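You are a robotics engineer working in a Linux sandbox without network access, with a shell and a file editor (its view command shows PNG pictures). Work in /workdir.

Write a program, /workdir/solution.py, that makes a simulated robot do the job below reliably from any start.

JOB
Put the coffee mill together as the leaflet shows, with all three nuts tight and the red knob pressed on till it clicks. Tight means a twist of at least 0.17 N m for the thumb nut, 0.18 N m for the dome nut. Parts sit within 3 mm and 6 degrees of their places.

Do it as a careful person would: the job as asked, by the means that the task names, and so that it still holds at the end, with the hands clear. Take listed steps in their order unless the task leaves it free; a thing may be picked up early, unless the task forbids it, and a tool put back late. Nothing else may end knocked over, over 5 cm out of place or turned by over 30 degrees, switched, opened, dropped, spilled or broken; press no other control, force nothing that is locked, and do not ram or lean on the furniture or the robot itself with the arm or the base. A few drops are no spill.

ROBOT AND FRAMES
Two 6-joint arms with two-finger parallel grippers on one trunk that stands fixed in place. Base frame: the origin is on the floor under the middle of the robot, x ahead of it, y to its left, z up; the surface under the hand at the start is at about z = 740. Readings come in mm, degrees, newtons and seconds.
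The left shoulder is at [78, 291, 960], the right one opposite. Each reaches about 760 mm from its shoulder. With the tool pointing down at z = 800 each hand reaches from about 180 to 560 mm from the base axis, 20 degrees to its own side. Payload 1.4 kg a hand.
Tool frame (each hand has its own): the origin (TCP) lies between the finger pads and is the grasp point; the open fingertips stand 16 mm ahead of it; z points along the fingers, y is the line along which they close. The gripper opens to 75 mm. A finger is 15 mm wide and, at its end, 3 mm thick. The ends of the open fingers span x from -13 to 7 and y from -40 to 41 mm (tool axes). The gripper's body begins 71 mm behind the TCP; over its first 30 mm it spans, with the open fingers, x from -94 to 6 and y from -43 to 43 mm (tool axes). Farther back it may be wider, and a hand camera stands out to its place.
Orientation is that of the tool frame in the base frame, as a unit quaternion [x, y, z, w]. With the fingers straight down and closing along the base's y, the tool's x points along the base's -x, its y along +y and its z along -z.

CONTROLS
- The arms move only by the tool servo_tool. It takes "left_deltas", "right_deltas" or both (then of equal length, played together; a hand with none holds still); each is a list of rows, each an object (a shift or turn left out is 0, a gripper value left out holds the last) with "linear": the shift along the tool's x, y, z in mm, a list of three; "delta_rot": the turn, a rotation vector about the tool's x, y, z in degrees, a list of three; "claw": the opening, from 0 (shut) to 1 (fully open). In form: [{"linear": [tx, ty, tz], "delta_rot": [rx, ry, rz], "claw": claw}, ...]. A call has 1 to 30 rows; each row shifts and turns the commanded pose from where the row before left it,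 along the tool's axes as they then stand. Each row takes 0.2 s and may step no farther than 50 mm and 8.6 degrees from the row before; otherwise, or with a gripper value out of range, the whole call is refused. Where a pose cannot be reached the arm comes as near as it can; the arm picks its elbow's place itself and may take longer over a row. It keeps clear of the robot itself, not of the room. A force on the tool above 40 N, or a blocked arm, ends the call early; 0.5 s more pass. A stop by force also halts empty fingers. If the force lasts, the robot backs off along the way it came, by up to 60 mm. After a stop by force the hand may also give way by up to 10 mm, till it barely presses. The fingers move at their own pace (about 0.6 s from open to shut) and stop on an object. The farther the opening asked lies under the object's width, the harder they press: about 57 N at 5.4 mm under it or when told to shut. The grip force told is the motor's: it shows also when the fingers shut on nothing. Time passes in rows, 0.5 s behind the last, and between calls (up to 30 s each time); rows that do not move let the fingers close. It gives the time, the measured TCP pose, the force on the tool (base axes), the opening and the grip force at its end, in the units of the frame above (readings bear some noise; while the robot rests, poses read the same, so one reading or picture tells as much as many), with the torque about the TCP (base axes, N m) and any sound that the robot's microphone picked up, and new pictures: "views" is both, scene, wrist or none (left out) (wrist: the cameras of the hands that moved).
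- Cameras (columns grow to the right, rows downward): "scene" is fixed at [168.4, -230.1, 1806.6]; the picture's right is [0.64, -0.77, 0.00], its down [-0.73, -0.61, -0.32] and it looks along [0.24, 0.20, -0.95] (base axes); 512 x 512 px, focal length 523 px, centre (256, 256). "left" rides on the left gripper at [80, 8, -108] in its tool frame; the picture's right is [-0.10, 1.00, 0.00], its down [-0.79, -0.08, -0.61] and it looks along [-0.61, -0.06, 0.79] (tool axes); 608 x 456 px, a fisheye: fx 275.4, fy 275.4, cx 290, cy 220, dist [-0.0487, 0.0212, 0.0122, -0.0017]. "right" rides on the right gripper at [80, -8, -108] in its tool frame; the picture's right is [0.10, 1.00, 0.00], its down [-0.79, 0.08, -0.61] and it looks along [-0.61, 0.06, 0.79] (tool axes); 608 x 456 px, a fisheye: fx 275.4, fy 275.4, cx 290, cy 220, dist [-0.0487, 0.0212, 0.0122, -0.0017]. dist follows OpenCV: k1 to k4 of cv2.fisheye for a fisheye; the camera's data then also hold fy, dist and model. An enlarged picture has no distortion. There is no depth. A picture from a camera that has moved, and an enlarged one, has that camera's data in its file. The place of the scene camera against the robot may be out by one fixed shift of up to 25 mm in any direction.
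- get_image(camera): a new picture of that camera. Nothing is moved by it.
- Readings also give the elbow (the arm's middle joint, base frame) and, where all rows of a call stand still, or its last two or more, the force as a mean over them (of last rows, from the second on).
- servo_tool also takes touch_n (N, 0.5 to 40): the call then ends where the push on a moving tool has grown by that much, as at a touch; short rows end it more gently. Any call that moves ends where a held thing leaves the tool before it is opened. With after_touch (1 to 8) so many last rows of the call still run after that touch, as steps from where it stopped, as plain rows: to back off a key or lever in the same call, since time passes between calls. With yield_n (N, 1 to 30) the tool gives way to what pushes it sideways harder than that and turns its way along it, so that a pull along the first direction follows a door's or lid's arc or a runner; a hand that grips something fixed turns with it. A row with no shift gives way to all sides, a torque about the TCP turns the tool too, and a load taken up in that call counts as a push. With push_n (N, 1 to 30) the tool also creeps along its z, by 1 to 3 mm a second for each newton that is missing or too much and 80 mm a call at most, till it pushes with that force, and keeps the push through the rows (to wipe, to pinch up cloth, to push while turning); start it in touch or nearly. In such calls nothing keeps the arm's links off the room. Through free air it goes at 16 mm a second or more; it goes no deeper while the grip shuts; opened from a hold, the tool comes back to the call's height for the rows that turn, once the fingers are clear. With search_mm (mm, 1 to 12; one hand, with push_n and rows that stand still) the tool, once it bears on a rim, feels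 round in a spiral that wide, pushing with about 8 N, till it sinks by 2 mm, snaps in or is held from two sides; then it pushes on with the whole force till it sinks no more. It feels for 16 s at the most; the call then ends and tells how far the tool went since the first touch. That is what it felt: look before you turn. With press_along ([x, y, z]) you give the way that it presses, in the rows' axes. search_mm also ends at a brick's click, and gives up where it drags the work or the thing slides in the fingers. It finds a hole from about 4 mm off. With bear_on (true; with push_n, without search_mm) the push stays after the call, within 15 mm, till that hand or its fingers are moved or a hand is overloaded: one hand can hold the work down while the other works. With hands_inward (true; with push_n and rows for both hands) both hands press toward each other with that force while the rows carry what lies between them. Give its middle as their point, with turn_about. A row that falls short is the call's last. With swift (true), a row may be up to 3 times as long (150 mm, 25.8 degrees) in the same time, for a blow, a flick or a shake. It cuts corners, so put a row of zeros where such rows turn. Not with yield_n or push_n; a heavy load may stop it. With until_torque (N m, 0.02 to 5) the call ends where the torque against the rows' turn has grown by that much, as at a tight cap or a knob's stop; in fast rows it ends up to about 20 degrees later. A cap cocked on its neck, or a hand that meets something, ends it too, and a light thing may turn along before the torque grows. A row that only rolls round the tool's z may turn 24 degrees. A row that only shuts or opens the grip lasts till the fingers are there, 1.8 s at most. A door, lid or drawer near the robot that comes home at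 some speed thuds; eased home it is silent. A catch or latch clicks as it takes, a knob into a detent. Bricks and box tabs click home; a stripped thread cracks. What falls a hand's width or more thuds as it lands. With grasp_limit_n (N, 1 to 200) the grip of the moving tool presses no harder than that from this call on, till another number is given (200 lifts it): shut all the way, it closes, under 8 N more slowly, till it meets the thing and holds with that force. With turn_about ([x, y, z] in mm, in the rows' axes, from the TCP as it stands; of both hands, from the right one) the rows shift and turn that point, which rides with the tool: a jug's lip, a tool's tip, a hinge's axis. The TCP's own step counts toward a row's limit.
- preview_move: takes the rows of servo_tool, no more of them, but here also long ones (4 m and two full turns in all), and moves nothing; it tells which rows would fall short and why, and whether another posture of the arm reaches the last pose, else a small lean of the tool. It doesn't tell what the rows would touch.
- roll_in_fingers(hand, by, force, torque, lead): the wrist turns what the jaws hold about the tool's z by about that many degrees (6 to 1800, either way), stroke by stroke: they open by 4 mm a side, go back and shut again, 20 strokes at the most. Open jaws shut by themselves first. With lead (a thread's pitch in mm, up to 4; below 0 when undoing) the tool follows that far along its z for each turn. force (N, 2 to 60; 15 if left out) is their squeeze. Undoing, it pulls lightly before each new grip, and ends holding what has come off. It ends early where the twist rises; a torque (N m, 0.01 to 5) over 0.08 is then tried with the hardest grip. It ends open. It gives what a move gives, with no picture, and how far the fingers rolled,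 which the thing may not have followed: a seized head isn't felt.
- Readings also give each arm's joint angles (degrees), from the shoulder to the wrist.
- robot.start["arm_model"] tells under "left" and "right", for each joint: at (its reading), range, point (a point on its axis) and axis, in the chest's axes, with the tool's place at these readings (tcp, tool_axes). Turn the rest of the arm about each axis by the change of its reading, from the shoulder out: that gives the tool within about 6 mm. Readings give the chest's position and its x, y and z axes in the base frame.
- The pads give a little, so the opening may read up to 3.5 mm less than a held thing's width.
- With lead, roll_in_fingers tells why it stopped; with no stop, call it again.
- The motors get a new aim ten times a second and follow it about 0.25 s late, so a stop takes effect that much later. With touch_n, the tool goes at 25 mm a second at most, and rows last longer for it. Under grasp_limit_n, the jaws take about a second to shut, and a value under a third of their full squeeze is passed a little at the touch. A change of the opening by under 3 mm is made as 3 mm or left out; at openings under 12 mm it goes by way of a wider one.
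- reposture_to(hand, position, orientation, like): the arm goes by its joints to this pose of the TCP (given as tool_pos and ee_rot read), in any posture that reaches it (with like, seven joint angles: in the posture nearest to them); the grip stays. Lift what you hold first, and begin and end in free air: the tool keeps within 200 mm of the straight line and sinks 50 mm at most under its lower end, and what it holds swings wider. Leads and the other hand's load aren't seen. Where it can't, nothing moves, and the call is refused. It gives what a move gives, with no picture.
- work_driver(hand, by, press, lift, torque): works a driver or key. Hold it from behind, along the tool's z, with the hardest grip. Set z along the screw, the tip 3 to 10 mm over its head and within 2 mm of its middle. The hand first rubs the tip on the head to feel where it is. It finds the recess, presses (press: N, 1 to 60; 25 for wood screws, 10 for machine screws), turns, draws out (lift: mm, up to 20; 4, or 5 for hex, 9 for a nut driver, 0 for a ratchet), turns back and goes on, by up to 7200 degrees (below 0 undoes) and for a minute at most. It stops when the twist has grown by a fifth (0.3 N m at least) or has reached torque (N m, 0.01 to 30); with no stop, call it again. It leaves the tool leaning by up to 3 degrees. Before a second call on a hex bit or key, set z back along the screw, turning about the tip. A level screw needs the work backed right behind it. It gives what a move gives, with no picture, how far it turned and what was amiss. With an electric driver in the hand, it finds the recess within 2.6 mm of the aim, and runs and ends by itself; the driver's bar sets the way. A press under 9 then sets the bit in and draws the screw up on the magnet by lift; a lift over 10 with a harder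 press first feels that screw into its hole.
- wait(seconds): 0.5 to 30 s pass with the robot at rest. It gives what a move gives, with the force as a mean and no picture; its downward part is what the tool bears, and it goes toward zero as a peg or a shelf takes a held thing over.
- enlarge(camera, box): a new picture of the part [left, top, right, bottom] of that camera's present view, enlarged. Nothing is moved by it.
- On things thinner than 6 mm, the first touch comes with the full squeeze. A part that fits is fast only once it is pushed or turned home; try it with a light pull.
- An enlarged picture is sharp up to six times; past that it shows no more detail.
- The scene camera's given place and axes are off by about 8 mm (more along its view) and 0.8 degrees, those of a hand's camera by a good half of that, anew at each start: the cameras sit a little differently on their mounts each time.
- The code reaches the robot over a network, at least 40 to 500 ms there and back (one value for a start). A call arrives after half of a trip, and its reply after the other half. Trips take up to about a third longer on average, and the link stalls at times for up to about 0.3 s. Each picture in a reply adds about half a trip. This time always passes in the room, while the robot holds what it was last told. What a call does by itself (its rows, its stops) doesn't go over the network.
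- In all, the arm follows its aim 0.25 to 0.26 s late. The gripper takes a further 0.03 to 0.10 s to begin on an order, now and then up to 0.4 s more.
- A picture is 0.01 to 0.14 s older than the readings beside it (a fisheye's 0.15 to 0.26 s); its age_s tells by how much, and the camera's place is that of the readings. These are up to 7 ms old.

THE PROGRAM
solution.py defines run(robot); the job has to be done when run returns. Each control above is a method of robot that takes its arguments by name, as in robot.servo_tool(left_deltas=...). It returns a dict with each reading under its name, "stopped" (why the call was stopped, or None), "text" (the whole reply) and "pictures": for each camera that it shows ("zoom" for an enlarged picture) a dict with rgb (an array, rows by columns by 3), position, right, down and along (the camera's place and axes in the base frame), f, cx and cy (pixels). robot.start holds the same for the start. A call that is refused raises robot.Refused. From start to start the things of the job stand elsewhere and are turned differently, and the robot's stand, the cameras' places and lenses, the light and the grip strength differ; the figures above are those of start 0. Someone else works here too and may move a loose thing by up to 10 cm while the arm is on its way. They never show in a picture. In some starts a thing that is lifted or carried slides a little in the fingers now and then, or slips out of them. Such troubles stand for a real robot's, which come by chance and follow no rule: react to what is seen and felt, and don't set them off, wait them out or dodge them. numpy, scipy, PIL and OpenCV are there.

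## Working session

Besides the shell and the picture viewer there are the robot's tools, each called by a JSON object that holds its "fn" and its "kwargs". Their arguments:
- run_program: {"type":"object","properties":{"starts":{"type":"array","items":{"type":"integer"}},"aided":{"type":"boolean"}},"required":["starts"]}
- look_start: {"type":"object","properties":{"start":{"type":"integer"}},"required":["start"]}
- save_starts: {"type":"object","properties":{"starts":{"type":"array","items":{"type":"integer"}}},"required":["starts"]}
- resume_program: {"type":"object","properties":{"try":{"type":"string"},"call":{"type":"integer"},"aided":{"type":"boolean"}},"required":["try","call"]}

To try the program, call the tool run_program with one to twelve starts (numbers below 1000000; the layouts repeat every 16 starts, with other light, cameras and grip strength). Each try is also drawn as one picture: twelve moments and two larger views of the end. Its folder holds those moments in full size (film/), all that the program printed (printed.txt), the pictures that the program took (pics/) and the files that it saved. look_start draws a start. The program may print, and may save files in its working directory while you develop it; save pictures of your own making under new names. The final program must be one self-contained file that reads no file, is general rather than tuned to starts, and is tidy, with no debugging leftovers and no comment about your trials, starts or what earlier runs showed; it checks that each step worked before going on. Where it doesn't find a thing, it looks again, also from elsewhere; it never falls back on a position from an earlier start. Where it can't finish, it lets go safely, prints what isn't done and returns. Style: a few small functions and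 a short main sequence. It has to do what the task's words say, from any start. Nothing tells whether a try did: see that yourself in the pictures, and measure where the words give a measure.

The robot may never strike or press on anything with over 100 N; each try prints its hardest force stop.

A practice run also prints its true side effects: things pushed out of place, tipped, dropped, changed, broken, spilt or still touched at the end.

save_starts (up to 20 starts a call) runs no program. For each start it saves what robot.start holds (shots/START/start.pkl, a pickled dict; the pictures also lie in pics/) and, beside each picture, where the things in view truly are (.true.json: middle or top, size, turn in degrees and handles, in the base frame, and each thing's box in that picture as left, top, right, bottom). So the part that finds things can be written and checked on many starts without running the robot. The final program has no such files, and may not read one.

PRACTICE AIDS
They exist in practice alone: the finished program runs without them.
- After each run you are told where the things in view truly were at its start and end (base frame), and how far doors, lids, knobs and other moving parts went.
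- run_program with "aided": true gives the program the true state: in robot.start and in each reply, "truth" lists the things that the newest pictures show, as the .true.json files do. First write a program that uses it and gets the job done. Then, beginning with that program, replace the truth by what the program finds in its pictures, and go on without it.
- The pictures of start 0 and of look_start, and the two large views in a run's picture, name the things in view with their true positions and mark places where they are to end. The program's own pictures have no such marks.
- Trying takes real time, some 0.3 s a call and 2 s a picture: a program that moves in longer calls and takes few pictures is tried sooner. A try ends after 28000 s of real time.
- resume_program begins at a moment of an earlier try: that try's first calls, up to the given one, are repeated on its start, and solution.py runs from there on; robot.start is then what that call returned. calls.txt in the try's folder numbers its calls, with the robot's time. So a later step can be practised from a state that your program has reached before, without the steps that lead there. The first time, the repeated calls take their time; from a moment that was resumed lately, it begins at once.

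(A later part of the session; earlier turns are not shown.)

```bash
cd /workdir; cat src/c_parts.py src/d_arm.py
```

```text
# ---------------------------------------------------------------- the parts (origin: middle of the foot)

TOP = 100.0
FRONT = Shape(3).line((-44.2, -62, 12), (-44.2, -62, 54), (44.2, -62, 54), (44.2, -62, 12))
FRONT.add(Shape(3).square((-25, 25), (64.4, 80.7), 0), frame((0, -62.1, 0), (90, 0, 0)))


def case_shape():
    """The drawer's opening faces -y."""
    case = Shape(4).block((-70, 70), (-70, 70), (0, 11)).square((-70, 70), (-70, 70), 11)
    case.box((-62, 62), (-62, 62), (12, 88.5)).box((-66.8, 66.8), (-66.8, 66.8), (88.5, TOP)).add(FRONT)
    half = Shape(2).ring(39.8, TOP, arc=(0, 180)).ring(21.7, TOP, arc=(18, 162))
    half.line((22, -5.45, TOP), (26.8, -5.45, TOP), (26.8, 5.45, TOP), (22, 5.45, TOP))
    half.add(Shape(2).turned((2.45, TOP), (2.45, 111)), shift(48, 48))
    return case.add(half).add(half, turn(z=180))


def drawer_shape():
    """The origin lies on the back of the front panel; the box runs along +y."""
    drawer = Shape(3).box((-47.5, 47.5), (-7.6, 0), (0, 45)).block((-43.1, 43.1), (0, 103), (0, 5))
    drawer.block((-43.1, -38.2), (0, 103), (0, 38)).block((38.2, 43.1), (0, 103), (0, 38)).block((-40, 40), (100.5, 105.6), (0, 38))
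    for z in (0, 38.2):
        drawer.line((-43.1, 0, z), (-43.1, 99, z)).line((43.1, 0, z), (43.1, 99, z)).line((-38, 105.6, z), (38, 105.6, z))
    drawer.line((-38.2, 0, 38.2), (-38.2, 100.5, 38.2), (38.2, 100.5, 38.2), (38.2, 0, 38.2))
    pull = Shape().turned((5, 0), (5, 9)).turned((8.9, 10.1), (8.9, 18.1)).ring(8.9, 10.1).ring(7.9, 19.1)
    return drawer.add(pull, frame((0, -7.6, 24.5), (90, 0, 0)))


def spindle_shape():
    spindle = Shape().turned((4, 0), (4, 10), outline=False).turned((15.25, 11.1), (15.25, 15), (7.35, 33.4))
    spindle.ring(15.25, 11.1).ring(7.35, 33.4).turned((5, 33.4), (5, 93)).ring(5, 93)
    return spindle.box((-3.3, 3.3), (-3.3, 3.3), (93, 103.6)).turned((3, 103.6), (3, 112)).ring(2, 112.8)


def ring_shape():
    ring = Shape(1).turned((20.8, 0.5), (20.8, 21.5)).ring(20.8, 0.4).ring(20.8, 22).ring(17.5, 22)
    return ring.box((20, 25.65), (-4.1, 4.1), (0, 8.9)).box((-25.65, -20), (-4.1, 4.1), (0, 8.9))


def hopper_shape():
    hopper = Shape(2).turned((25.15, 0), (25.15, 16.3)).turned((25.15, 16.3), (33, 34.3), (33, 41))
    hopper.ring(25.15, 2.5).ring(33, 46).ring(30.35, 46).ring(11.05, 41.5).ring(7.35, 41.5)
    ear = Shape(2).block((23, 60), (-8.9, 8.9), (0, 2.5)).turned((11.85, 0), (11.85, 2.5), x=67.9, outline=False)
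    for z in (0, 2.5):
        ear.ring(11.85, z, 67.9, (-125, 125)).line((24, 8.9, z), (58, 8.9, z)).line((24, -8.9, z), (58, -8.9, z))
    return hopper.add(ear.ring(3.4, 2.5, 67.9)).add(ear, turn(z=180))


def crank_shape():
    crank = Shape().turned((10.8, 0), (10.8, 11.6)).ring(10.8, 0.6).ring(10.8, 11.6)
    crank.square((-3.63, 3.63), (-3.63, 3.63), 11.6).turned((9.8, 0), (9.8, 8.2), x=82).ring(9.8, 0.6, 82).ring(9.8, 8.2, 82)
    crank.turned((3, 8.2), (3, 24.5), x=82).ring(2, 25.6, 82).block((8, 74), (-5.85, 5.85), (0, 7.2))
    for y, z in ((y, z) for y in (-5.85, 5.85) for z in (0.6, 7.2)):
        crank.line((10, y, z), (72, y, z))
    return crank


@cache
def hand_shape(width):
    """The gripper in its tool frame; only the fingers have edges."""
    finger = Shape().solid([(x, width / 2 + y, z) for z, back, thick in ((16, -6, 2.5), (-7, -26, 7), (-30, -46, 15.5))
                            for x in (6.5, back) for y in (0, thick)])
    finger.solid([(x, width / 2 + y, z) for z, back, thick in ((-30, -46, 15.5), (-43, -62, 20), (-57, -95, 24), (-70, -95, 24))
                  for x in (6.5, back) for y in (0, thick)])
    for line in (((6.5, 2.8, 14.5), (6.5, 7.28, -10.44), (6.5, 15.41, -30)), ((-8.88, 0, 14), (-37.42, 1.22, -20)),
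                 ((6.5, 0.6, 16), (6.5, 1.8, 16))):
        finger.line(*(np.array(line) + (0, width / 2, 0)))
    hand = Shape().add(finger).add(finger, np.diag([1., -1, 1, 1])).block((-95, 6.5), (-45, 45), (-100, -70))
    return hand.block((-120, 0), (-45, 45), (-200, -100))


@cache
def gripper(width):
    """The hand with its camera."""
    return Shape().add(hand_shape(width)).block((65, 103), (-28, 28), (-137, -100)).block((0, 65), (-15, 15), (-127, -112))


POST = Shape().turned((85, 860), (85, 1020), outline=False)
TRUNK = Shape().block((-100, 163), (-500, 500), (815, 860)).add(POST, shift(60, 300)).add(POST, shift(60, -300))
SHAPES = {
    "case": case_shape(), "drawer": drawer_shape(), "spindle": spindle_shape(), "ring burr": ring_shape(),
    "hopper": hopper_shape(), "crank": crank_shape(),
    "thumb nut": Shape(1).turned((6.95, 0), (6.95, 4.4)).turned((12.15, 4.4), (12.15, 13))
    .ring(6.95, 0).ring(12.15, 4.5).ring(11.5, 14).ring(2.8, 14),
    "bush": Shape(1).turned((7.1, 0), (7.1, 8.5)).turned((10.45, 8.5), (10.45, 26.9))
    .ring(7.1, 0.2).ring(10.45, 8.5).ring(10.45, 27).ring(5.3, 27),
    "lid": Shape().turned((33.9, 0.2), (33.9, 2), (14.9, 5), outline=False).turned((14.9, 5), (14.9, 13.5))
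    .ring(33.9, 0.2).ring(33.9, 2).ring(14.9, 5).ring(14.45, 14).ring(11.05, 14),
    "collar": Shape(1).turned((16.95, 0.7), (16.95, 8), outline=False).ring(16.95, 0.7).ring(16.07, 9).ring(5.43, 9),
    "dome nut": Shape(1).turned((12.85, 0.7), (12.85, 9.2)).ring(12.85, 0.7).ring(12.3, 10)
    .rounded((12.3, 10), (11.2, 13), (9.5, 15.5), (5.5, 17), (0.5, 17.7)),
    "knob": Shape(1).turned((10.05, 0), (10.05, 18)).ring(10.05, 0).ring(10.05, 18).ring(4.5, 0)
    .rounded((10.1, 18), (14.05, 23.3), (14.05, 31.45), (10.6, 34.5), (3, 36)),
}
# ---------------------------------------------------------------- one arm

# An arm's errors: joint offsets, give per N m, play, the place of its base and that of its camera.
USUAL_ERRORS = np.r_[np.zeros(6), 0, 0.055, 0.03, 0.28, 0.6, 0, 0.17, 0.06, 0.03, 0.03, 0.11, 0.07,
                     0, 0, -2, 0, -1.15, 0, np.zeros(6)]
ERROR_SPREAD = np.r_[0.8, 1, 1, 2, 2, 3, 0.001, 0.03, 0.06, 0.2, 0.3, 0.001, np.full(6, 0.035),
                     4, 4, 2, 0.35, 0.35, 0.1, 3, 3, 4, 0.35, 0.35, 0.35]
FRICTION = np.array([0.3, 1.15, 0.9, 0.85, 0.7, 0.6])
SUBSETS = [np.flatnonzero([n >> joint & 1 for joint in range(6)]) for n in range(1, 64)]
OPEN = 75.0


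def camera_pose(picture):
    axes = np.array([picture["right"], picture["down"], picture["along"]]).T
    return frame(picture["position"], Rotation.from_matrix(axes).as_rotvec(degrees=True))


class Arm:
    """Moves a soft arm by its joints, against their friction, and tells where it truly is."""

    def __init__(self, robot, side):
        self.robot, self.side, self.errors = robot, side, USUAL_ERRORS.copy()
        self.joints = self.order = inverse(side, self.reading(robot.start))
        self.flank, self.drag = np.zeros(6), np.array([-FRICTION, FRICTION])
        self.width = OPEN
        self.lens = robot.start["pictures"][side]
        self.mount = inv(self.reading(robot.start)) @ camera_pose(self.lens)
        self.fingers = inv(self.mount)
        self.find_fingers()

    def find_fingers(self):
        """Measures where the fingers sit before the camera."""
        view, hand = View(self.lens, self.mount), hand_shape(OPEN)
        guesses = [frame(self.mount[:3, 2] * depth) for depth in range(-12, 13, 2)]
        pose, found, _ = seek(view, hand, guesses, 10, within(5, 0.3), tries=4, slack=0.7)
        if found > 0.5:
            self.fingers = inv(self.mount) @ pose

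    def reading(self, reply):
        rotation = Rotation.from_quat(reply[self.side + "_ee_rot"])
        return frame(reply[self.side + "_tool_pos"], rotation.as_rotvec(degrees=True))

    def camera(self, joints=None, flank=None, errors=None):
        joints, flank = self.joints if joints is None else joints, self.flank if flank is None else flank
        offset, give, play, base, mount = (self.errors if errors is None else errors).reshape(5, 6)
        true = joints + offset + give * own_weight(self.side, joints) - play * flank
        root = frame(shoulder(self.side))
        return root @ twist(base) @ inv(root) @ forward(self.side, true) @ self.mount @ twist(mount)

    def hand(self, joints=None, flank=None):
        return self.camera(joints, flank) @ self.fingers

    @property
    def pose(self):
        return self.hand()

    def body(self):
        return Thing("hand", self.pose, gripper(round(self.width)))

    def solve(self, goal):
        """The joint readings at which the hand truly is at the goal."""
        aim = goal @ inv(self.hand()) @ forward(self.side, self.joints)
        for _ in range(3):
            joints = inverse(self.side, aim)
            if np.isnan(joints).any():
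                break
            aim = aim @ inv(self.hand(joints, np.zeros(6))) @ goal
        return inverse(self.side, aim)

    def track(self, joints):
        play = USUAL_ERRORS[12:18]
        self.flank, self.joints = (self.flank + (joints - self.joints) / play).clip(-1, 1), joints

    def note(self, reply):
        self.track(inverse(self.side, self.reading(reply)))
        self.width, self.reply = reply[self.side + "_grip_width"], reply
        log("joints", self)

    def call(self, rows, **options):
        self.note(self.robot.servo_tool(**{self.side + "_deltas": rows}, **options))

    def send(self, orders, **options):
        """Plays commanded joint angles as rows."""
        rows = []
        for order in orders:
            first, whole = self.order, untwist(inv(forward(self.side, self.order)) @ forward(self.side, order))
            count = int(max(norm(whole[:3]) / 45, norm(whole[3:]) / 8)) + 1
            for k in range(1, count + 1):
                last, self.order = self.order, first + (order - first) * k / count
                step = untwist(inv(forward(self.side, last)) @ forward(self.side, self.order))
                rows.append({"linear": step[:3].tolist(), "delta_rot": step[3:].tolist()})
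        for k in range(0, len(rows), 30):
            self.call(rows[k:k + 30], **options)
            if self.reply["stopped"] or any("out of reach" in key for key in self.reply):
                self.order = self.joints
                raise Failed(f"the {self.side} arm was held up: {self.reply['stopped'] or 'out of reach'}")

    def follow(self, path, **options):
        """Leads the joints along a path, ahead of it by their friction."""
        orders, last, lead = [], self.joints, self.order - self.joints
        if min(leeway(joints) for joints in path) < 0:
            raise Failed(f"the {self.side} arm can't reach there")
        for joints in path:
            lead = (lead + 8 * (joints - last)).clip(*self.drag * 0.9)
            orders.append(joints + lead)
            last = joints
        self.send(orders + [orders[-1], orders[-1], last + self.drag.mean(0)], **options)

    def straight(self, goal, start=None, step=12):
        """The joint path of a straight line."""
        start = self.hand() if start is None else start
        way = untwist(inv(start) @ goal)
        count = int(max(norm(way[:3]) / step, norm(way[3:]) / 6)) + 1
        return [self.solve(between(start, goal, k / count)) for k in range(1, count + 1)]

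    def way(self, pose, point, weights):
        """The weighted shift of a point of the hand and its turn, from here to a pose, in the room's axes."""
        now = self.pose
        return np.r_[apply(pose, point) - apply(now, point), untwist(pose @ inv(now))[3:]] * weights

    def nudge(self, goal, point, weights):
        """One pulse toward the goal, by the few joints that help most."""
        rates = slopes(lambda joints: self.way(self.hand(joints), point, weights), self.joints)
        wanted = self.way(goal, point, weights)
        options = []
        for subset in SUBSETS:
            step = np.zeros(6)
            step[subset] = np.linalg.lstsq(rates[:, subset], wanted, rcond=None)[0]
            scatter = (0.09 * FRICTION ** 0.5 * (step != 0) + 0.15 * abs(step)) * norm(rates, axis=0)
            options.append((norm(wanted - rates @ step) ** 2 + norm(scatter) ** 2, tuple(step)))
        step, before = np.array(min(options)[1]), self.joints
        way_of, up = np.sign(step), (step > 0).astype(int)
        step += (way_of - self.flank) * abs(way_of) * self.errors[12:18]
        rest = self.drag.mean(0)
        pulse = before + step + np.where(way_of, 1.1 * self.drag[up, range(6)], rest)
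        self.send([pulse, pulse, before + step + rest])
        short = (before + step - self.joints) * abs(way_of)
        stuck = way_of * (abs(self.joints - before) < 0.05)
        self.drag[up, range(6)] += (0.4 * short + 0.03 * stuck).clip(-0.2, 0.2)
        self.drag = self.drag.clip([-2.2 * FRICTION, 0.2 * FRICTION], [-0.2 * FRICTION, 2.2 * FRICTION])

    def settle(self, goal, tolerance, point=(0, 0, 0), weights=(1, 1, 1, 0.5, 0.5, 0.5)):
        """Nudges the hand till this point of it is where the goal has it."""
        if abs(self.solve(goal) - self.joints)[:5].max() > 1.5:
            self.move(goal)
        for _ in range(8):
            if norm(self.way(goal, point, weights)) < tolerance:
                break
            self.nudge(goal, point, weights)

    def move(self, goal, tolerance=None):
        self.follow(self.straight(goal))
        if tolerance:
            self.settle(goal, tolerance)

    def relax(self):
        """Stops pushing."""
        self.send([self.joints + self.drag.mean(0)])

    def jaws(self, width, **options):
        self.call([{"claw": float(np.clip(width / OPEN, 0, 1))}], **options)

    def look(self, place=None, radius=0):
        """A picture from the hand's camera: all of it, or enlarged to so many mm round a place."""
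        camera = self.camera()
        if place is None:
            picture = self.robot.get_image(camera=self.side)["pictures"][self.side]
        else:
            middle = View(self.lens, camera).project(np.array(place, float)).clip(50, (558, 406))
            half = np.clip(self.lens["f"] * np.arctan2(radius, norm(place - camera[:3, 3])), 50, 170)
            box = np.r_[middle - half, middle + half].clip(0, (608, 456, 608, 456))
            picture = self.robot.enlarge(camera=self.side, box=[int(edge) for edge in box])["pictures"]["zoom"]
        view = View(picture, camera, hand_shape(round(self.width)).placed(self.pose))
        view.arm, view.joints, view.flank = self, self.joints, self.flank
        return view


def swing(start, goal, step=4.0):
    """The joint path that turns all joints evenly."""
    count = int(abs(goal - start).max() / step) + 1
    return [start + (goal - start) * k / count for k in range(1, count + 1)]
```

```bash
cd /workdir; cat src/e_calibration.py src/f_survey.py src/g_bench.py src/h_world.py
```

```text
# ---------------------------------------------------------------- calibration on the case

CASE = SHAPES["case"]
FREE = within(25, 6)


class Calibration:
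    """A Kalman filter over both arms' errors and the case's place on the mat."""

    def __init__(self, arms, case):
        self.arms = arms
        self.state = np.r_[USUAL_ERRORS, USUAL_ERRORS, case[:2, 3], heading(case[:3, 0])]
        self.spread = np.diag(np.r_[ERROR_SPREAD, ERROR_SPREAD, 40, 40, 15] ** 2.0)
        self.publish()

    def publish(self):
        for k, arm in enumerate(self.arms):
            arm.errors = self.state[30 * k:30 * k + 30]
        self.pose = on_mat(*self.state[60:])

    def case_moved(self, case):
        self.state[60:] = [*case[:2, 3], heading(case[:3, 0])]
        self.spread[60:], self.spread[:, 60:] = 0, 0
        self.spread[60:, 60:] = np.diag([40.0, 40, 15]) ** 2
        self.publish()

    def correct(self, view):
        """Puts an earlier picture's camera where it is now known to have been."""
        camera = view.arm.camera(view.joints, view.flank)
        view.screens, view.camera = [planes @ view.camera @ inv(camera) for planes in view.screens], camera

    def learn(self, view, case, information):
        """Takes in a sighting of the case; gives where it is seen by the corrected camera."""
        middle, seen = frame(CASE.middle()), inv(view.camera) @ case
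        used = np.r_[np.arange(30) + 30 * self.arms.index(view.arm), 60, 61, 62]

        def miss(x):
            camera = view.arm.camera(view.joints, view.flank, x[:30]) @ twist(x[33:])
            return untwist(inv(camera @ seen @ middle) @ on_mat(*x[30:33]) @ middle)

        state = self.state
        for _ in range(2):
            x = np.r_[state[used], np.zeros(6)]
            rates, rows = slopes(miss, x), np.zeros((6, 63))
            rows[:, used] = rates[:, :33]
            noise = inv(information) + rates[:, 33:] @ inv(within(0.5, 0.17)) @ rates[:, 33:].T
            surprise = miss(x) + rows @ (self.state - state)
            expected = rows @ self.spread @ rows.T + noise
            expected += noise * max(0, surprise @ inv(expected) @ surprise / 15 - 1)
            gain = self.spread @ rows.T @ inv(expected)
            state = self.state - gain @ surprise
        self.state, self.spread = state, self.spread - gain @ rows @ self.spread
        self.publish()
        self.correct(view)
        return view.camera @ seen
# ---------------------------------------------------------------- surveying the bench

POSTS = ((0, 330), (35, 330), (70, 330), (40, 200))


def lookout(arm, inward, distance):
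    """A high pose over the bench, turned toward the middle by so many degrees."""
    yaw = -SIDES[arm.side] * inward
    place = apply(frame(shoulder(arm.side), (0, 0, yaw)), (distance, 0, 80))
    return inverse(arm.side, pointing(place, yaw, 10))


def bearing(arm, place):
    return heading(place[:2] - shoulder(arm.side)[:2])


def park(arm):
    arm.follow(swing(arm.joints, lookout(arm, -20, 240)))


def look_out(arm, post):
    arm.follow(swing(arm.joints, lookout(arm, *post)))


def overview(arm, posts):
    views = []
    for post in posts:
        look_out(arm, post)
        views.append(arm.look())
    return views


def spot_case(views):
    """Searches wide pictures for the case; a quarter turn is left open."""
    guesses = [on_mat(x, y, yaw) for x in (300, 430, 560) for y in (-170, 0, 170) for yaw in range(0, 90, 10)]
    return max((seek(view, CASE, guesses, 85, within(15, 3), tries=6, slack=3.5) for view in views),
               key=lambda result: result[1])[0]


def see_case(view, guess, others=()):
    """Fits the case near a rough guess."""
    middle = frame(apply(guess, CASE.middle()))
    sight = unit(middle[:3, 3] - view.camera[:3, 3])
    guesses = [middle @ frame(sight * depth, sight * roll) @ inv(middle) @ guess
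               for roll in (-5, -2.5, 0, 2.5, 5) for depth in (-14, 0, 14)]
    pose = seek(view, CASE, guesses, 45, FREE, others, tries=4, slack=2)[0]
    return fit([view], CASE, pose, FREE, 2, others)


def facing(sightings):
    """By how many quarter turns the case was taken wrongly, judged by its studs, slots and front."""
    def score(view, case):
        _, pixels, normals = view.edges(FRONT, case, CASE.placed(case))
        miss, clear = view.match(pixels, normals, 2) if len(pixels) else np.zeros((2, 0))
        return fit([view], CASE, case, FREE, 0.5)[1] + (clear * (abs(miss) < 2) - 0.45).sum() / len(FRONT.points)

    return max((0, 90, 180, 270), key=lambda yaw: sum(score(view, case @ turn(z=yaw)) for view, case in sightings))


def case_views(arm, calibration):
    """Looks at the case from all round, as far as the arm reaches."""
    sightings = []
    for aside, tilt in ((0, 35), (0, 52), (-40, 40), (-45, 22), (-85, 22), (0, 15), (45, 22), (85, 22), (40, 40)):
        middle = apply(calibration.pose, (0, 0, 65))
        pose = pointing(middle, bearing(arm, middle) + aside, tilt) @ shift(z=-190)
        if leeway(arm.solve(pose)) > 4 and gap(apply(pose, gripper(OPEN).skin), TRUNK.solids) > 25:
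            arm.follow(swing(arm.joints, arm.solve(pose)))
            view = arm.look(middle, 135)
            case, found, information = see_case(view, calibration.pose)
            if found > 0.5:
                sightings.append((view, calibration.learn(view, case, information)))
    return sightings


def calibrate(arms):
    """Finds the case, the way it faces and the arms' errors."""
    views, sightings = [], []
    for arm in arms:
        views += overview(arm, POSTS[1:2])
        park(arm)
    calibration = Calibration(arms, spot_case(views))
    for arm in arms:
        sightings += case_views(arm, calibration)
        park(arm)
    if len(sightings) < 4:
        raise Failed("the case was not found")
    right_way = turn(z=facing(sightings))
    fits = [(view, *see_case(view, case @ right_way)) for view, case in sightings]
    calibration = Calibration(arms, calibration.pose @ right_way)
    for view, case, found, information in fits:
        if found > 0.88 * np.median([found for _, _, found, _ in fits]):
            calibration.learn(view, case, information)
    return calibration
# ---------------------------------------------------------------- what lies where

CELL = 2.5
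GRID = np.dstack(np.meshgrid(np.arange(120, 820, CELL), np.arange(-600, 600, CELL), [MAT + 3], indexing="ij"))
LYING = frame((0, 0, 12.9), (0, 78, 0)) @ shift(z=-20)
# kind: half the width of its footprint, its poses on the mat about the footprint's widest place
LOOKS = {
    "drawer": (46, [turn(z=yaw) @ shift(y=-48) for yaw in range(0, 360, 10)]),
    "hopper": (29, [turn(z=yaw) for yaw in range(0, 180, 9)]),
    "crank": (10, [turn(z=yaw) @ shift(x) for yaw in range(0, 360, 9) for x in (0, -82)]),
    "lid": (33, [np.eye(4)]), "ring burr": (20, [turn(z=yaw) for yaw in range(0, 180, 15)]),
    "spindle": (14, [turn(z=yaw) for yaw in (0, 30, 60)]),
    "knob": (13, [turn(z=yaw) @ LYING for yaw in range(0, 360, 15)]),
    "collar": (16, [np.eye(4)]), "thumb nut": (12, [np.eye(4)]), "dome nut": (12, [np.eye(4)]), "bush": (9, [np.eye(4)]),
}


def disc(diameter):
    return cv2.getStructuringElement(cv2.MORPH_ELLIPSE, (int(diameter) | 1,) * 2)


def depth_of(mask):
    """How far each cell lies inside a mask, in mm."""
    return CELL * cv2.distanceTransform(mask.astype(np.uint8), cv2.DIST_L2, 5)


def cells(points):
    index = np.round((points[..., :2] - GRID[0, 0, :2]) / CELL).astype(int).clip(0, np.array(GRID.shape[:2]) - 1)
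    return index[..., 0], index[..., 1]


def tint(colours):
    return colours[..., 1:2] - colours[..., ::2]


def commonest(tints):
    some = tints[::len(tints) // 200 + 1]
    return some[(norm(some[:, None] - some, axis=2) < 0.04).sum(0).argmax()]


def ground_tint(views, zone):
    return commonest(np.vstack([tint(view.colours(GRID[zone][::7])) for view in views]))


def looks_bare(view, ground):
    """The cells where a picture shows nothing but smooth ground of this tint."""
    slope = np.sqrt(sum((cv2.Sobel(view.image, -1, *way) ** 2).mean(2) for way in ((1, 0), (0, 1)))) / 8
    bare = ((norm(tint(view.image) - ground, axis=2) < 0.075) & (slope < 0.03)).astype(np.uint8)
    bare = cv2.morphologyEx(bare, cv2.MORPH_OPEN, disc(11 if view.dist is None else 5))
    return cv2.remap(bare, view.project(GRID).astype(np.float32), None, cv2.INTER_NEAREST) > 0


def bare_ground(views, case):
    """The cells of the mat that are free, and those of the bench beside it."""
    around = abs(norm(GRID - case[:3, 3], axis=2) - 150) < 40
    groups = [[view for view in views if view.arm.side == side] for side in SIDES]
    mat = np.any([looks_bare(view, ground_tint(group, around)) for group in groups for view in group], 0)
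    rows, columns = (np.flatnonzero(mat.sum(axis) > 25)[[0, -1]] for axis in (1, 0))
    bare = mat.copy()
    for group, strip in zip(groups, (np.s_[columns[1]:], np.s_[:columns[0]])):
        zone = np.zeros_like(mat)
        zone[rows[0]:rows[1], strip] = True
        ground = ground_tint(group, zone & (depth_of(zone) < 100))
        bare |= zone & np.any([looks_bare(view, ground) for view in group], 0)
    return mat, bare, rows, columns


def on_the_mat(pose):
    """What is known of a thing that lies on the mat: its height and its lean."""
    return within((15, 15, 1.5), (0.6, 0.6, 20), inv(pose))


def footprint(shape, pose, margin):
    mask = np.zeros(GRID.shape[:2], bool)
    mask[cells(apply(pose, shape.skin))] = True
    return depth_of(~mask) <= margin


def spots(taken, zone):
    """The widest places of the footprints, with their half widths."""
    depth = cv2.GaussianBlur(depth_of(cv2.morphologyEx(taken.astype(np.uint8), cv2.MORPH_CLOSE, disc(3))), (0, 0), 1)
    peaks = zone & (depth >= cv2.dilate(depth, disc(9))) & (depth > 6) & (depth < 65)
    found = []
    for half, x, y in sorted(zip(depth[peaks], *GRID[peaks].T[:2]), reverse=True):
        if all(np.hypot(x - place[0], y - place[1]) > max(size, 15) for place, size in found):
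            found.append((np.array([x, y, MAT]), half))
    return found


def sightline(view, place, solids):
    """How well a wide picture shows a place: nearer and unhidden is better."""
    points = place + np.array([(0, 0, 25), (25, 0, 5), (-25, 0, 5), (0, 25, 5), (0, -25, 5), (0, 0, 60)])
    eye, pixels = view.camera[:3, 3], view.project(points)
    seen = view.inside(pixels, 25) & (norm(pixels - view.centre, axis=1) < 260) & ~hidden(points, eye, solids + view.screens)
    return seen.mean() - norm(place - eye) / 1000


def recognise(view, place, half, solids):
    """Fits each kind of part that suits the footprint; gives its score, kind and pose."""
    results = []
    for kind, (size, stances) in LOOKS.items():
        if half - 20 < size < half + 8:
            swept = sorted((view.sweep(SHAPES[kind], frame(place) @ stance, 8 + half / 2, 2, solids) for stance in stances),
                           key=lambda result: -result[0])
            for _, pose in swept[:3]:
                pose = dropped(pose, view, kind)
                pose, found, _ = fit([view], SHAPES[kind], pose, on_the_mat(pose), (6, 4, 3, 2, 1.5), solids)
                results.append((found, kind, pose))
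    return results


def dropped(pose, view, kind):
    """Slides a pose along the line of sight till the part lies on the mat."""
    sight = apply(pose, SHAPES[kind].middle()) - view.camera[:3, 3]
    return frame(sight / sight[2] * (MAT + LOOKS[kind][1][0][2, 3] - pose[2, 3])) @ pose
# ---------------------------------------------------------------- the things, and moving among them

class Thing:
    """A shape that lies on the mat, or rides on a hand or on the case."""

    def __init__(self, kind, pose, shape=None):
        self.kind, self.shape, self.carrier, self.local = kind, shape or SHAPES[kind], None, pose
        self.reach = self.shape.radius()

    @property
    def pose(self):
        return self.local if self.carrier is None else self.carrier.pose @ self.local

    def put(self, pose, carrier=None):
        self.carrier, self.local = carrier, pose if carrier is None else inv(carrier.pose) @ pose

    def middle(self):
        return apply(self.pose, self.shape.middle())

    def solids(self):
        return self.shape.placed(self.pose)

    def gap(self, points):
        near = points[norm(points - self.middle(), axis=1) < self.reach + 40]
        return gap(apply(inv(self.pose), near), self.shape.solids) if len(near) else 40


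class Bench:
    """Knows where everything is and moves the arms clear of it."""

    def __init__(self, arms, calibration):
        self.arms, self.calibration = arms, calibration
        self.case = Thing("case", np.eye(4))
        self.case.carrier = calibration
        self.things = [self.case, Thing("trunk", np.eye(4), TRUNK)]

    def named(self, kind):
        return [thing for thing in self.things if thing.kind == kind]

    def other(self, arm):
        return self.arms[1 - self.arms.index(arm)]

    def solids(self, but=()):
        return [planes for thing in self.things if thing not in but for planes in thing.solids()]

    def room(self, points, arm, but=()):
        """The least distance of the points from the things and from the other hand."""
        things = [thing for thing in self.things if thing not in but and thing.carrier is not arm]
        return min(thing.gap(points) for thing in things + [self.other(arm).body()])

    def sweep_room(self, arm, path):
        """The room that the hand and its load have at each place of a joint path."""
        skin = np.vstack([arm.body().shape.skin] + [apply(thing.local, thing.shape.skin)
                                                    for thing in self.things if thing.carrier is arm])
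        clouds = (apply(arm.hand(joints), skin) for joints in path)
        return np.array([min(self.room(points, arm), points[:, 2].min() - MAT) for points in clouds])

    def travel(self, arm, goal):
        """Takes the hand to a pose or to joint angles, over whatever is in the way."""
        goal = arm.solve(goal) if goal.ndim == 2 else goal
        if leeway(goal) < 0:
            raise Failed(f"the {arm.side} arm can't reach there")
        routes = []
        for height in (0, 30, 60, 100, 150, 200):
            stops = [arm.joints, raised(arm, arm.joints, height), raised(arm, goal, height), goal]
            path = [joints for a, b in zip(stops, stops[1:]) if norm(b - a) > 0.01 for joints in swing(a, b)] or [goal]
            room = self.sweep_room(arm, [arm.joints] + path)
            places = np.array([forward(arm.side, joints)[:3, 3] for joints in [arm.joints] + path])
            wanted = np.minimum(*(room[end] - 1 + 0.15 * norm(places - places[end], axis=1) for end in (0, -1)))
            routes.append(((room - wanted.clip(None, 20)).min(), path))
            if routes[-1][0] > 0:
                break
        arm.follow(max(routes, key=lambda route: route[0])[1])


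def raised(arm, joints, height):
    """The posture with the tool so much higher, drawn back as far as that needs."""
    pose = forward(arm.side, joints)
    inward = unit((shoulder(arm.side) - pose[:3, 3]) * [1, 1, 0])
    height = min(height, max(0, 1080 - pose[2, 3]))
    for back in range(0, 200 if height else 0, 10):
        higher = inverse(arm.side, frame(inward * back + [0, 0, height]) @ pose)
        if leeway(higher) > 2:
            return higher
    return joints
```

```bash
cd /workdir; cat src/i_handling.py src/j_fitting.py src/k_screwing.py
```

```text
# ---------------------------------------------------------------- taking hold and letting go

ROUND, ALONG, ACROSS = range(0, 360, 15), (0, 180), (90, 270)
# kind: where the fingertips go, the part's width there, the hand's headings on the part
GRIPS = {
    "case": [((0, y, 92), 45, ALONG) for y in (-44.3, 44.3)] + [((x, 0, 92), 45, ACROSS) for x in (-44.3, 44.3)],
    "drawer": [((x, 24, 22), 5, ACROSS) for x in (-40.6, 40.6)] + [((x, -3.8, 31), 8, ALONG) for x in (-20, 20)],
    "spindle": [((0, 0, 58), 10, ROUND)], "ring burr": [((0, 0, 14.5), 42, ROUND)], "hopper": [((0, 0, 33), 66, ROUND)],
    "thumb nut": [((0, 0, 4), 24, ROUND)], "bush": [((0, 0, 13), 21, ROUND)], "lid": [((0, 0, 5.5), 30, ROUND)],
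    "collar": [((0, 0, 1.5), 34, ROUND)], "crank": [((0, 0, 2), 22, ROUND), ((25, 0, 1.5), 12, ALONG)],
    "dome nut": [((0, 0, 1.5), 26, ROUND)], "knob": [((0, 0, 4), 28, ROUND)],
}
TILTS = (0, 8, 16, 24, 32, 40, 48, -8, -16)
SPARE = 14


def above(pose, height):
    return shift(z=height) @ pose


def pinching(place, yaw, tilt):
    """The tool pose whose fingertips reach down to a place."""
    forward_by = np.clip(tilt / 10, -3.5, 3.5)
    corner = (6.5 - abs(forward_by)) * abs(np.sin(np.radians(tilt)))
    return above(pointing(place, yaw, tilt) @ shift(-forward_by, 0, -16), corner)


class Grip:
    """A hand's pose on a part."""

    def __init__(self, arm, pose, width, tilt):
        self.arm, self.pose, self.width, self.tilt = arm, pose, width, tilt
        self.opening = min(OPEN, width + SPARE)

    def ease(self, bench, pose, way, but=()):
        """How well the open hand gets to the part at a pose, coming along a way; below 0 it can't."""
        hands = [frame(np.multiply(way, share)) @ pose @ self.pose for share in (0, 0.4, 1)]
        spare = min(leeway(self.arm.solve(hand)) for hand in hands[::2]) - 2
        if spare < 0:
            return -1
        skin = gripper(self.opening).skin
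        room = min(bench.room(apply(hand, skin), self.arm, but) for hand in hands) - 2
        height = apply(hands[0], skin[skin[:, 2] < -20])[:, 2].min() - MAT - 6
        return min(spare / 12, room / 6, height / 6, 1)


def grips(bench, part, tilts=TILTS):
    """The grips that the part's own shape leaves free."""
    for place, width, yaws in GRIPS[part.kind]:
        for yaw, tilt in ((yaw, tilt) for yaw in yaws for tilt in tilts):
            pose = pinching(place, yaw, tilt)
            if part.kind == "case" or gap(apply(pose, gripper(min(OPEN, width + SPARE)).skin), part.shape.solids) > 1:
                yield from (Grip(arm, pose, width, tilt) for arm in bench.arms)


def choose(bench, part, candidates, goals, way, tilt=0, but=()):
    """The best grip that serves both where the part lies and at one of the goals, and that goal."""
    def merit(grip, ease):
        return ease ** 0.5 - abs(grip.tilt - tilt) / 100

    lift = (0, 0, hover_height(part))
    rated = [(grip.ease(bench, part.pose, lift, [part]), grip) for grip in candidates]
    best = (-9, None, None)
    for ease, grip in sorted((pair for pair in rated if pair[0] > 0), key=lambda pair: -merit(pair[1], pair[0])):
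        for goal in sorted(goals, key=lambda goal: abs(wrap(heading((goal @ grip.pose)[:3, 1]) - 90
                                                            - bearing(grip.arm, goal[:3, 3])))):
            if merit(grip, ease) > best[0] + 0.02:
                both = min(ease, grip.ease(bench, goal, way, [part, *but]))
                if both > 0 and merit(grip, both) > best[0]:
                    best = (merit(grip, both), grip, goal)
    return best[1:]


def hover_height(part):
    return 70 if part.kind == "spindle" else 40


def locate(bench, arm, part, reach=12):
    """Looks at a part on the mat and notes where it lies; tells whether it was there."""
    view, others = arm.look(part.middle(), part.reach + reach + 8), bench.solids([part])
    guesses = [dropped(view.sweep(part.shape, part.pose, reach, 0.8, others)[1], view, part.kind), part.pose]
    pose, found, _ = max((fit([view], part.shape, guess, on_the_mat(guess), 1.2, others) for guess in guesses),
                         key=lambda result: result[1])
    log("locate", part, view, pose, found, others)
    if found > 0.5:
        part.put(pose)
    return found > 0.5


def see_mill(bench, arm, view):
    """Takes the mill to be where this picture shows it."""
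    case, mill = bench.case, Shape().add(CASE)
    parts = [part for part in bench.named("spindle") if part.carrier is case]
    for part in parts:
        mill.add(part.shape, part.local)
    others = bench.solids([case, *parts])
    guesses = [view.sweep(mill, case.pose, 10, 1.0, others)[1], case.pose]
    pose, found, _ = max((fit([view], mill, guess, within(4, (0.7, 0.7, 3)), 1.5, others) for guess in guesses),
                         key=lambda result: result[1])
    log("mill", case, view, pose, found, others)
    case.put(pose, bench.calibration)


def see_held(bench, arm, part, view=None):
    """Measures how a part sits in the fingers."""
    view = view or arm.look(part.middle(), part.reach + 15)
    others, holds = bench.solids([part]), within(2, (1.5, 1.5, 3))
    guesses = [view.sweep(part.shape, part.pose, 8, 0.8, others)[1], part.pose]
    pose, found, _ = max((fit([view], part.shape, guess, holds, 1.2, others) for guess in guesses),
                         key=lambda result: result[1])
    log("held", part, view, pose, found, others)
    part.put(pose, arm)
    return found


def take(bench, part, grip):
    """Picks a part off the mat."""
    arm = grip.arm
    arm.jaws(grip.opening)
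    bench.travel(arm, above(part.pose @ grip.pose, hover_height(part)))
    if not locate(bench, arm, part):
        raise Failed(f"the {part.kind} is not where it was")
    arm.move(above(part.pose @ grip.pose, hover_height(part)), 2.5)
    arm.move(above(part.pose @ grip.pose, 3))
    locate(bench, arm, part, 5)
    arm.settle(part.pose @ grip.pose, 1)
    arm.jaws(0)
    log("shut", part.kind, arm.width, untwist(inv(part.pose @ grip.pose) @ arm.pose))
    if not grip.width - 6 < arm.width < grip.width + 3:
        raise Failed(f"the fingers missed the {part.kind}")
    part.put(part.pose, arm)


def lift(bench, arm, part, height):
    arm.move(above(arm.pose, height))
    see_held(bench, arm, part)


def let_go(arm, part, way, carrier=None):
    pose = part.pose
    arm.relax()
    arm.jaws(min(OPEN, arm.width + SPARE))
    part.put(pose, carrier)
    arm.move(frame(way) @ arm.pose)


def set_down(bench, arm, part, goal):
    """Stands a held part on the mat."""
    bench.travel(arm, above(goal @ inv(part.local), 30))
    arm.move(above(goal @ inv(part.local), 4), 1.5)
    arm.move(above(goal @ inv(part.local), -2))
    let_go(arm, part, (0, 0, hover_height(part)))
    part.put(goal)
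    locate(bench, arm, part)
# ---------------------------------------------------------------- fitting the parts

# kind: its seat's height on the case, the heights over that at which it meets something, how much its turn matters
SEATS = {
    "spindle": (79, [11], 0.1), "ring burr": (90, [10], 0.4), "hopper": (100, [60, 12], 1.0),
    "thumb nut": (102.5, [9.5], 0), "bush": (133.5, [58.5], 0), "lid": (146, [14], 0), "collar": (160, [32], 0),
    "crank": (172, [20], 0.25), "dome nut": (183.6, [8.4], 0), "knob": (180.2, [17.4], 0),
}
SPINDLE_TIP = 192


class Fitting:
    """Brings a held part down on its seat, by pictures that show them both."""

    def __init__(self, bench, part, seat):
        self.bench, self.part, self.seat, self.arm = bench, part, seat, part.carrier
        self.weights = (1, 1, 0.3, 0.25, 0.25, 0.02 + SEATS[part.kind][2])

    def hand(self, height):
        return above(self.bench.case.pose @ self.seat, height) @ inv(self.part.local)

    def miss(self):
        return untwist(inv(self.bench.case.pose @ self.seat) @ self.part.pose)

    def look(self):
        view = self.arm.look(self.part.pose[:3, 3], 80)
        see_mill(self.bench, self.arm, view)
        if self.part.carrier is self.arm:
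            see_held(self.bench, self.arm, self.part, view)
        log("miss", self.miss())

    def aim(self, height, tolerance):
        for _ in range(3):
            self.arm.settle(self.hand(height), tolerance, self.part.local[:3, 3], self.weights)
            self.look()
            if norm(self.arm.way(self.hand(height), self.part.local[:3, 3], self.weights)) < 1.5 * tolerance:
                break

    def lower(self, height):
        """Goes down to a height, and feels round if the part catches; tells whether it got there."""
        self.arm.move(self.hand(height))
        for radius in (0.8, 1.6, 2.4):
            log("lower", height, self.miss())
            if self.miss()[2] < height + 3.5:
                return True
            self.arm.follow([self.arm.solve(shift(radius * np.cos(a), radius * np.sin(a)) @ self.hand(height))
                             for a in np.radians(range(0, 405, 45))] + [self.arm.solve(self.hand(height))])
        log("lower", height, self.miss())
        return self.miss()[2] < height + 3.5

    def enter(self, entry):
        for _ in range(3):
            self.arm.move(self.hand(entry + 4))
            self.aim(entry + 3, 0.6)
            if self.lower(entry - 7):
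                return
        raise Failed(f"the {self.part.kind} does not go in")

    def slide_home(self):
        while self.miss()[2] > 16 and self.lower(self.miss()[2] - 14):
            pass
        self.lower(-2)
        self.look()


def bring(bench, part, seats, tilts=TILTS):
    """Takes a part to hover over one of its seats."""
    level, entries, _ = SEATS[part.kind]
    over_spindle = part.kind not in ("spindle", "thumb nut", "knob")
    clear = 12 + (SPINDLE_TIP - level if over_spindle else entries[0])
    grip, goal = choose(bench, part, grips(bench, part, tilts), [bench.case.pose @ seat for seat in seats], (0, 0, clear))
    if grip is None:
        raise Failed(f"no grip serves for the {part.kind}")
    log("plan", part.kind, grip.arm.side, grip.tilt)
    seat = inv(bench.case.pose) @ goal
    take(bench, part, grip)
    lift(bench, grip.arm, part, 25)
    fitting = Fitting(bench, part, seat)
    bench.travel(grip.arm, fitting.hand(clear))
    fitting.look()
    grip.arm.settle(fitting.hand(clear), 2)
    return fitting


def see_mounted(bench, arm, part, seat):
    view = arm.look(part.middle(), 85)
    see_mill(bench, arm, view)
    others = bench.solids([part])
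    pose, found, _ = max((fit([view], part.shape, guess, within(3, 3), 1.5, others)
                          for guess in (part.pose, bench.case.pose @ seat)), key=lambda result: result[1])
    log("mounted", part, view, pose, found, others, untwist(inv(bench.case.pose) @ pose))
    part.put(pose, bench.case)


def seats(kind, yaws=ROUND, place=(0, 0)):
    return [frame((*place, SEATS[kind][0]), (0, 0, yaw)) for yaw in yaws]


def mount(bench, part, seats):
    fitting = bring(bench, part, seats)
    for entry in SEATS[part.kind][1]:
        fitting.enter(entry)
    fitting.slide_home()
    let_go(fitting.arm, part, (0, 0, max(25, SPINDLE_TIP + 12 - (fitting.arm.pose[2, 3] - 16 - MAT))), bench.case)
    see_mounted(bench, fitting.arm, part, fitting.seat)
    bench.travel(fitting.arm, lookout(fitting.arm, -20, 240))
# ---------------------------------------------------------------- screwing

def about(place, angle):
    """A turn about the vertical through a place."""
    return frame(place, (0, 0, angle)) @ frame(-place)


class Screwing:
    """Turns a nut stroke by stroke."""

    def __init__(self, fitting):
        self.fitting, self.bench, self.arm, self.nut = fitting, fitting.bench, fitting.arm, fitting.part
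        self.grip, self.height, self.angle = inv(self.nut.local), fitting.miss()[2], 0
        self.ends = [self.end(way) for way in (10, -10)]

    def hand(self, angle, height):
        return self.bench.case.pose @ self.fitting.seat @ frame((0, 0, height), (0, 0, angle)) @ self.grip

    def end(self, way):
        """How far the hand can turn one way."""
        skin, angle = gripper(round(self.arm.width + SPARE)).skin, 0
        while abs(angle) < 200:
            hand = self.hand(angle + way, 0)
            if leeway(self.arm.solve(hand)) < 5 or self.bench.room(apply(hand, skin[skin[:, 2] < 5]), self.arm) < 6:
                break
            angle += way
        return angle

    def turn_to(self, angle, height, **options):
        count = int(abs(angle - self.angle) / 7) + 1
        path = [self.arm.solve(self.hand(a, height)) for a in np.linspace(self.angle, angle, count + 1)[1:]]
        self.angle = angle
        self.arm.follow(path, **options)

    def see_nut(self):
        """Measures how high the nut stands over its seat."""
        view = self.arm.look(self.nut.middle(), 70)
        see_mill(self.bench, self.arm, view)
        seat, others = self.bench.case.pose @ self.fitting.seat, self.bench.solids([self.nut])
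        pose, found, _ = max((fit([view], self.nut.shape, above(seat, height), within((0.3, 0.3, 3), 0.3), 1, others)
                              for height in np.arange(0, self.height + 3, 1.5)), key=lambda result: result[1])
        self.height = (inv(seat) @ pose)[2, 3]
        log("nut", self.nut, view, pose, found, others, untwist(inv(seat) @ pose))
        self.nut.put(pose, self.bench.case)
```

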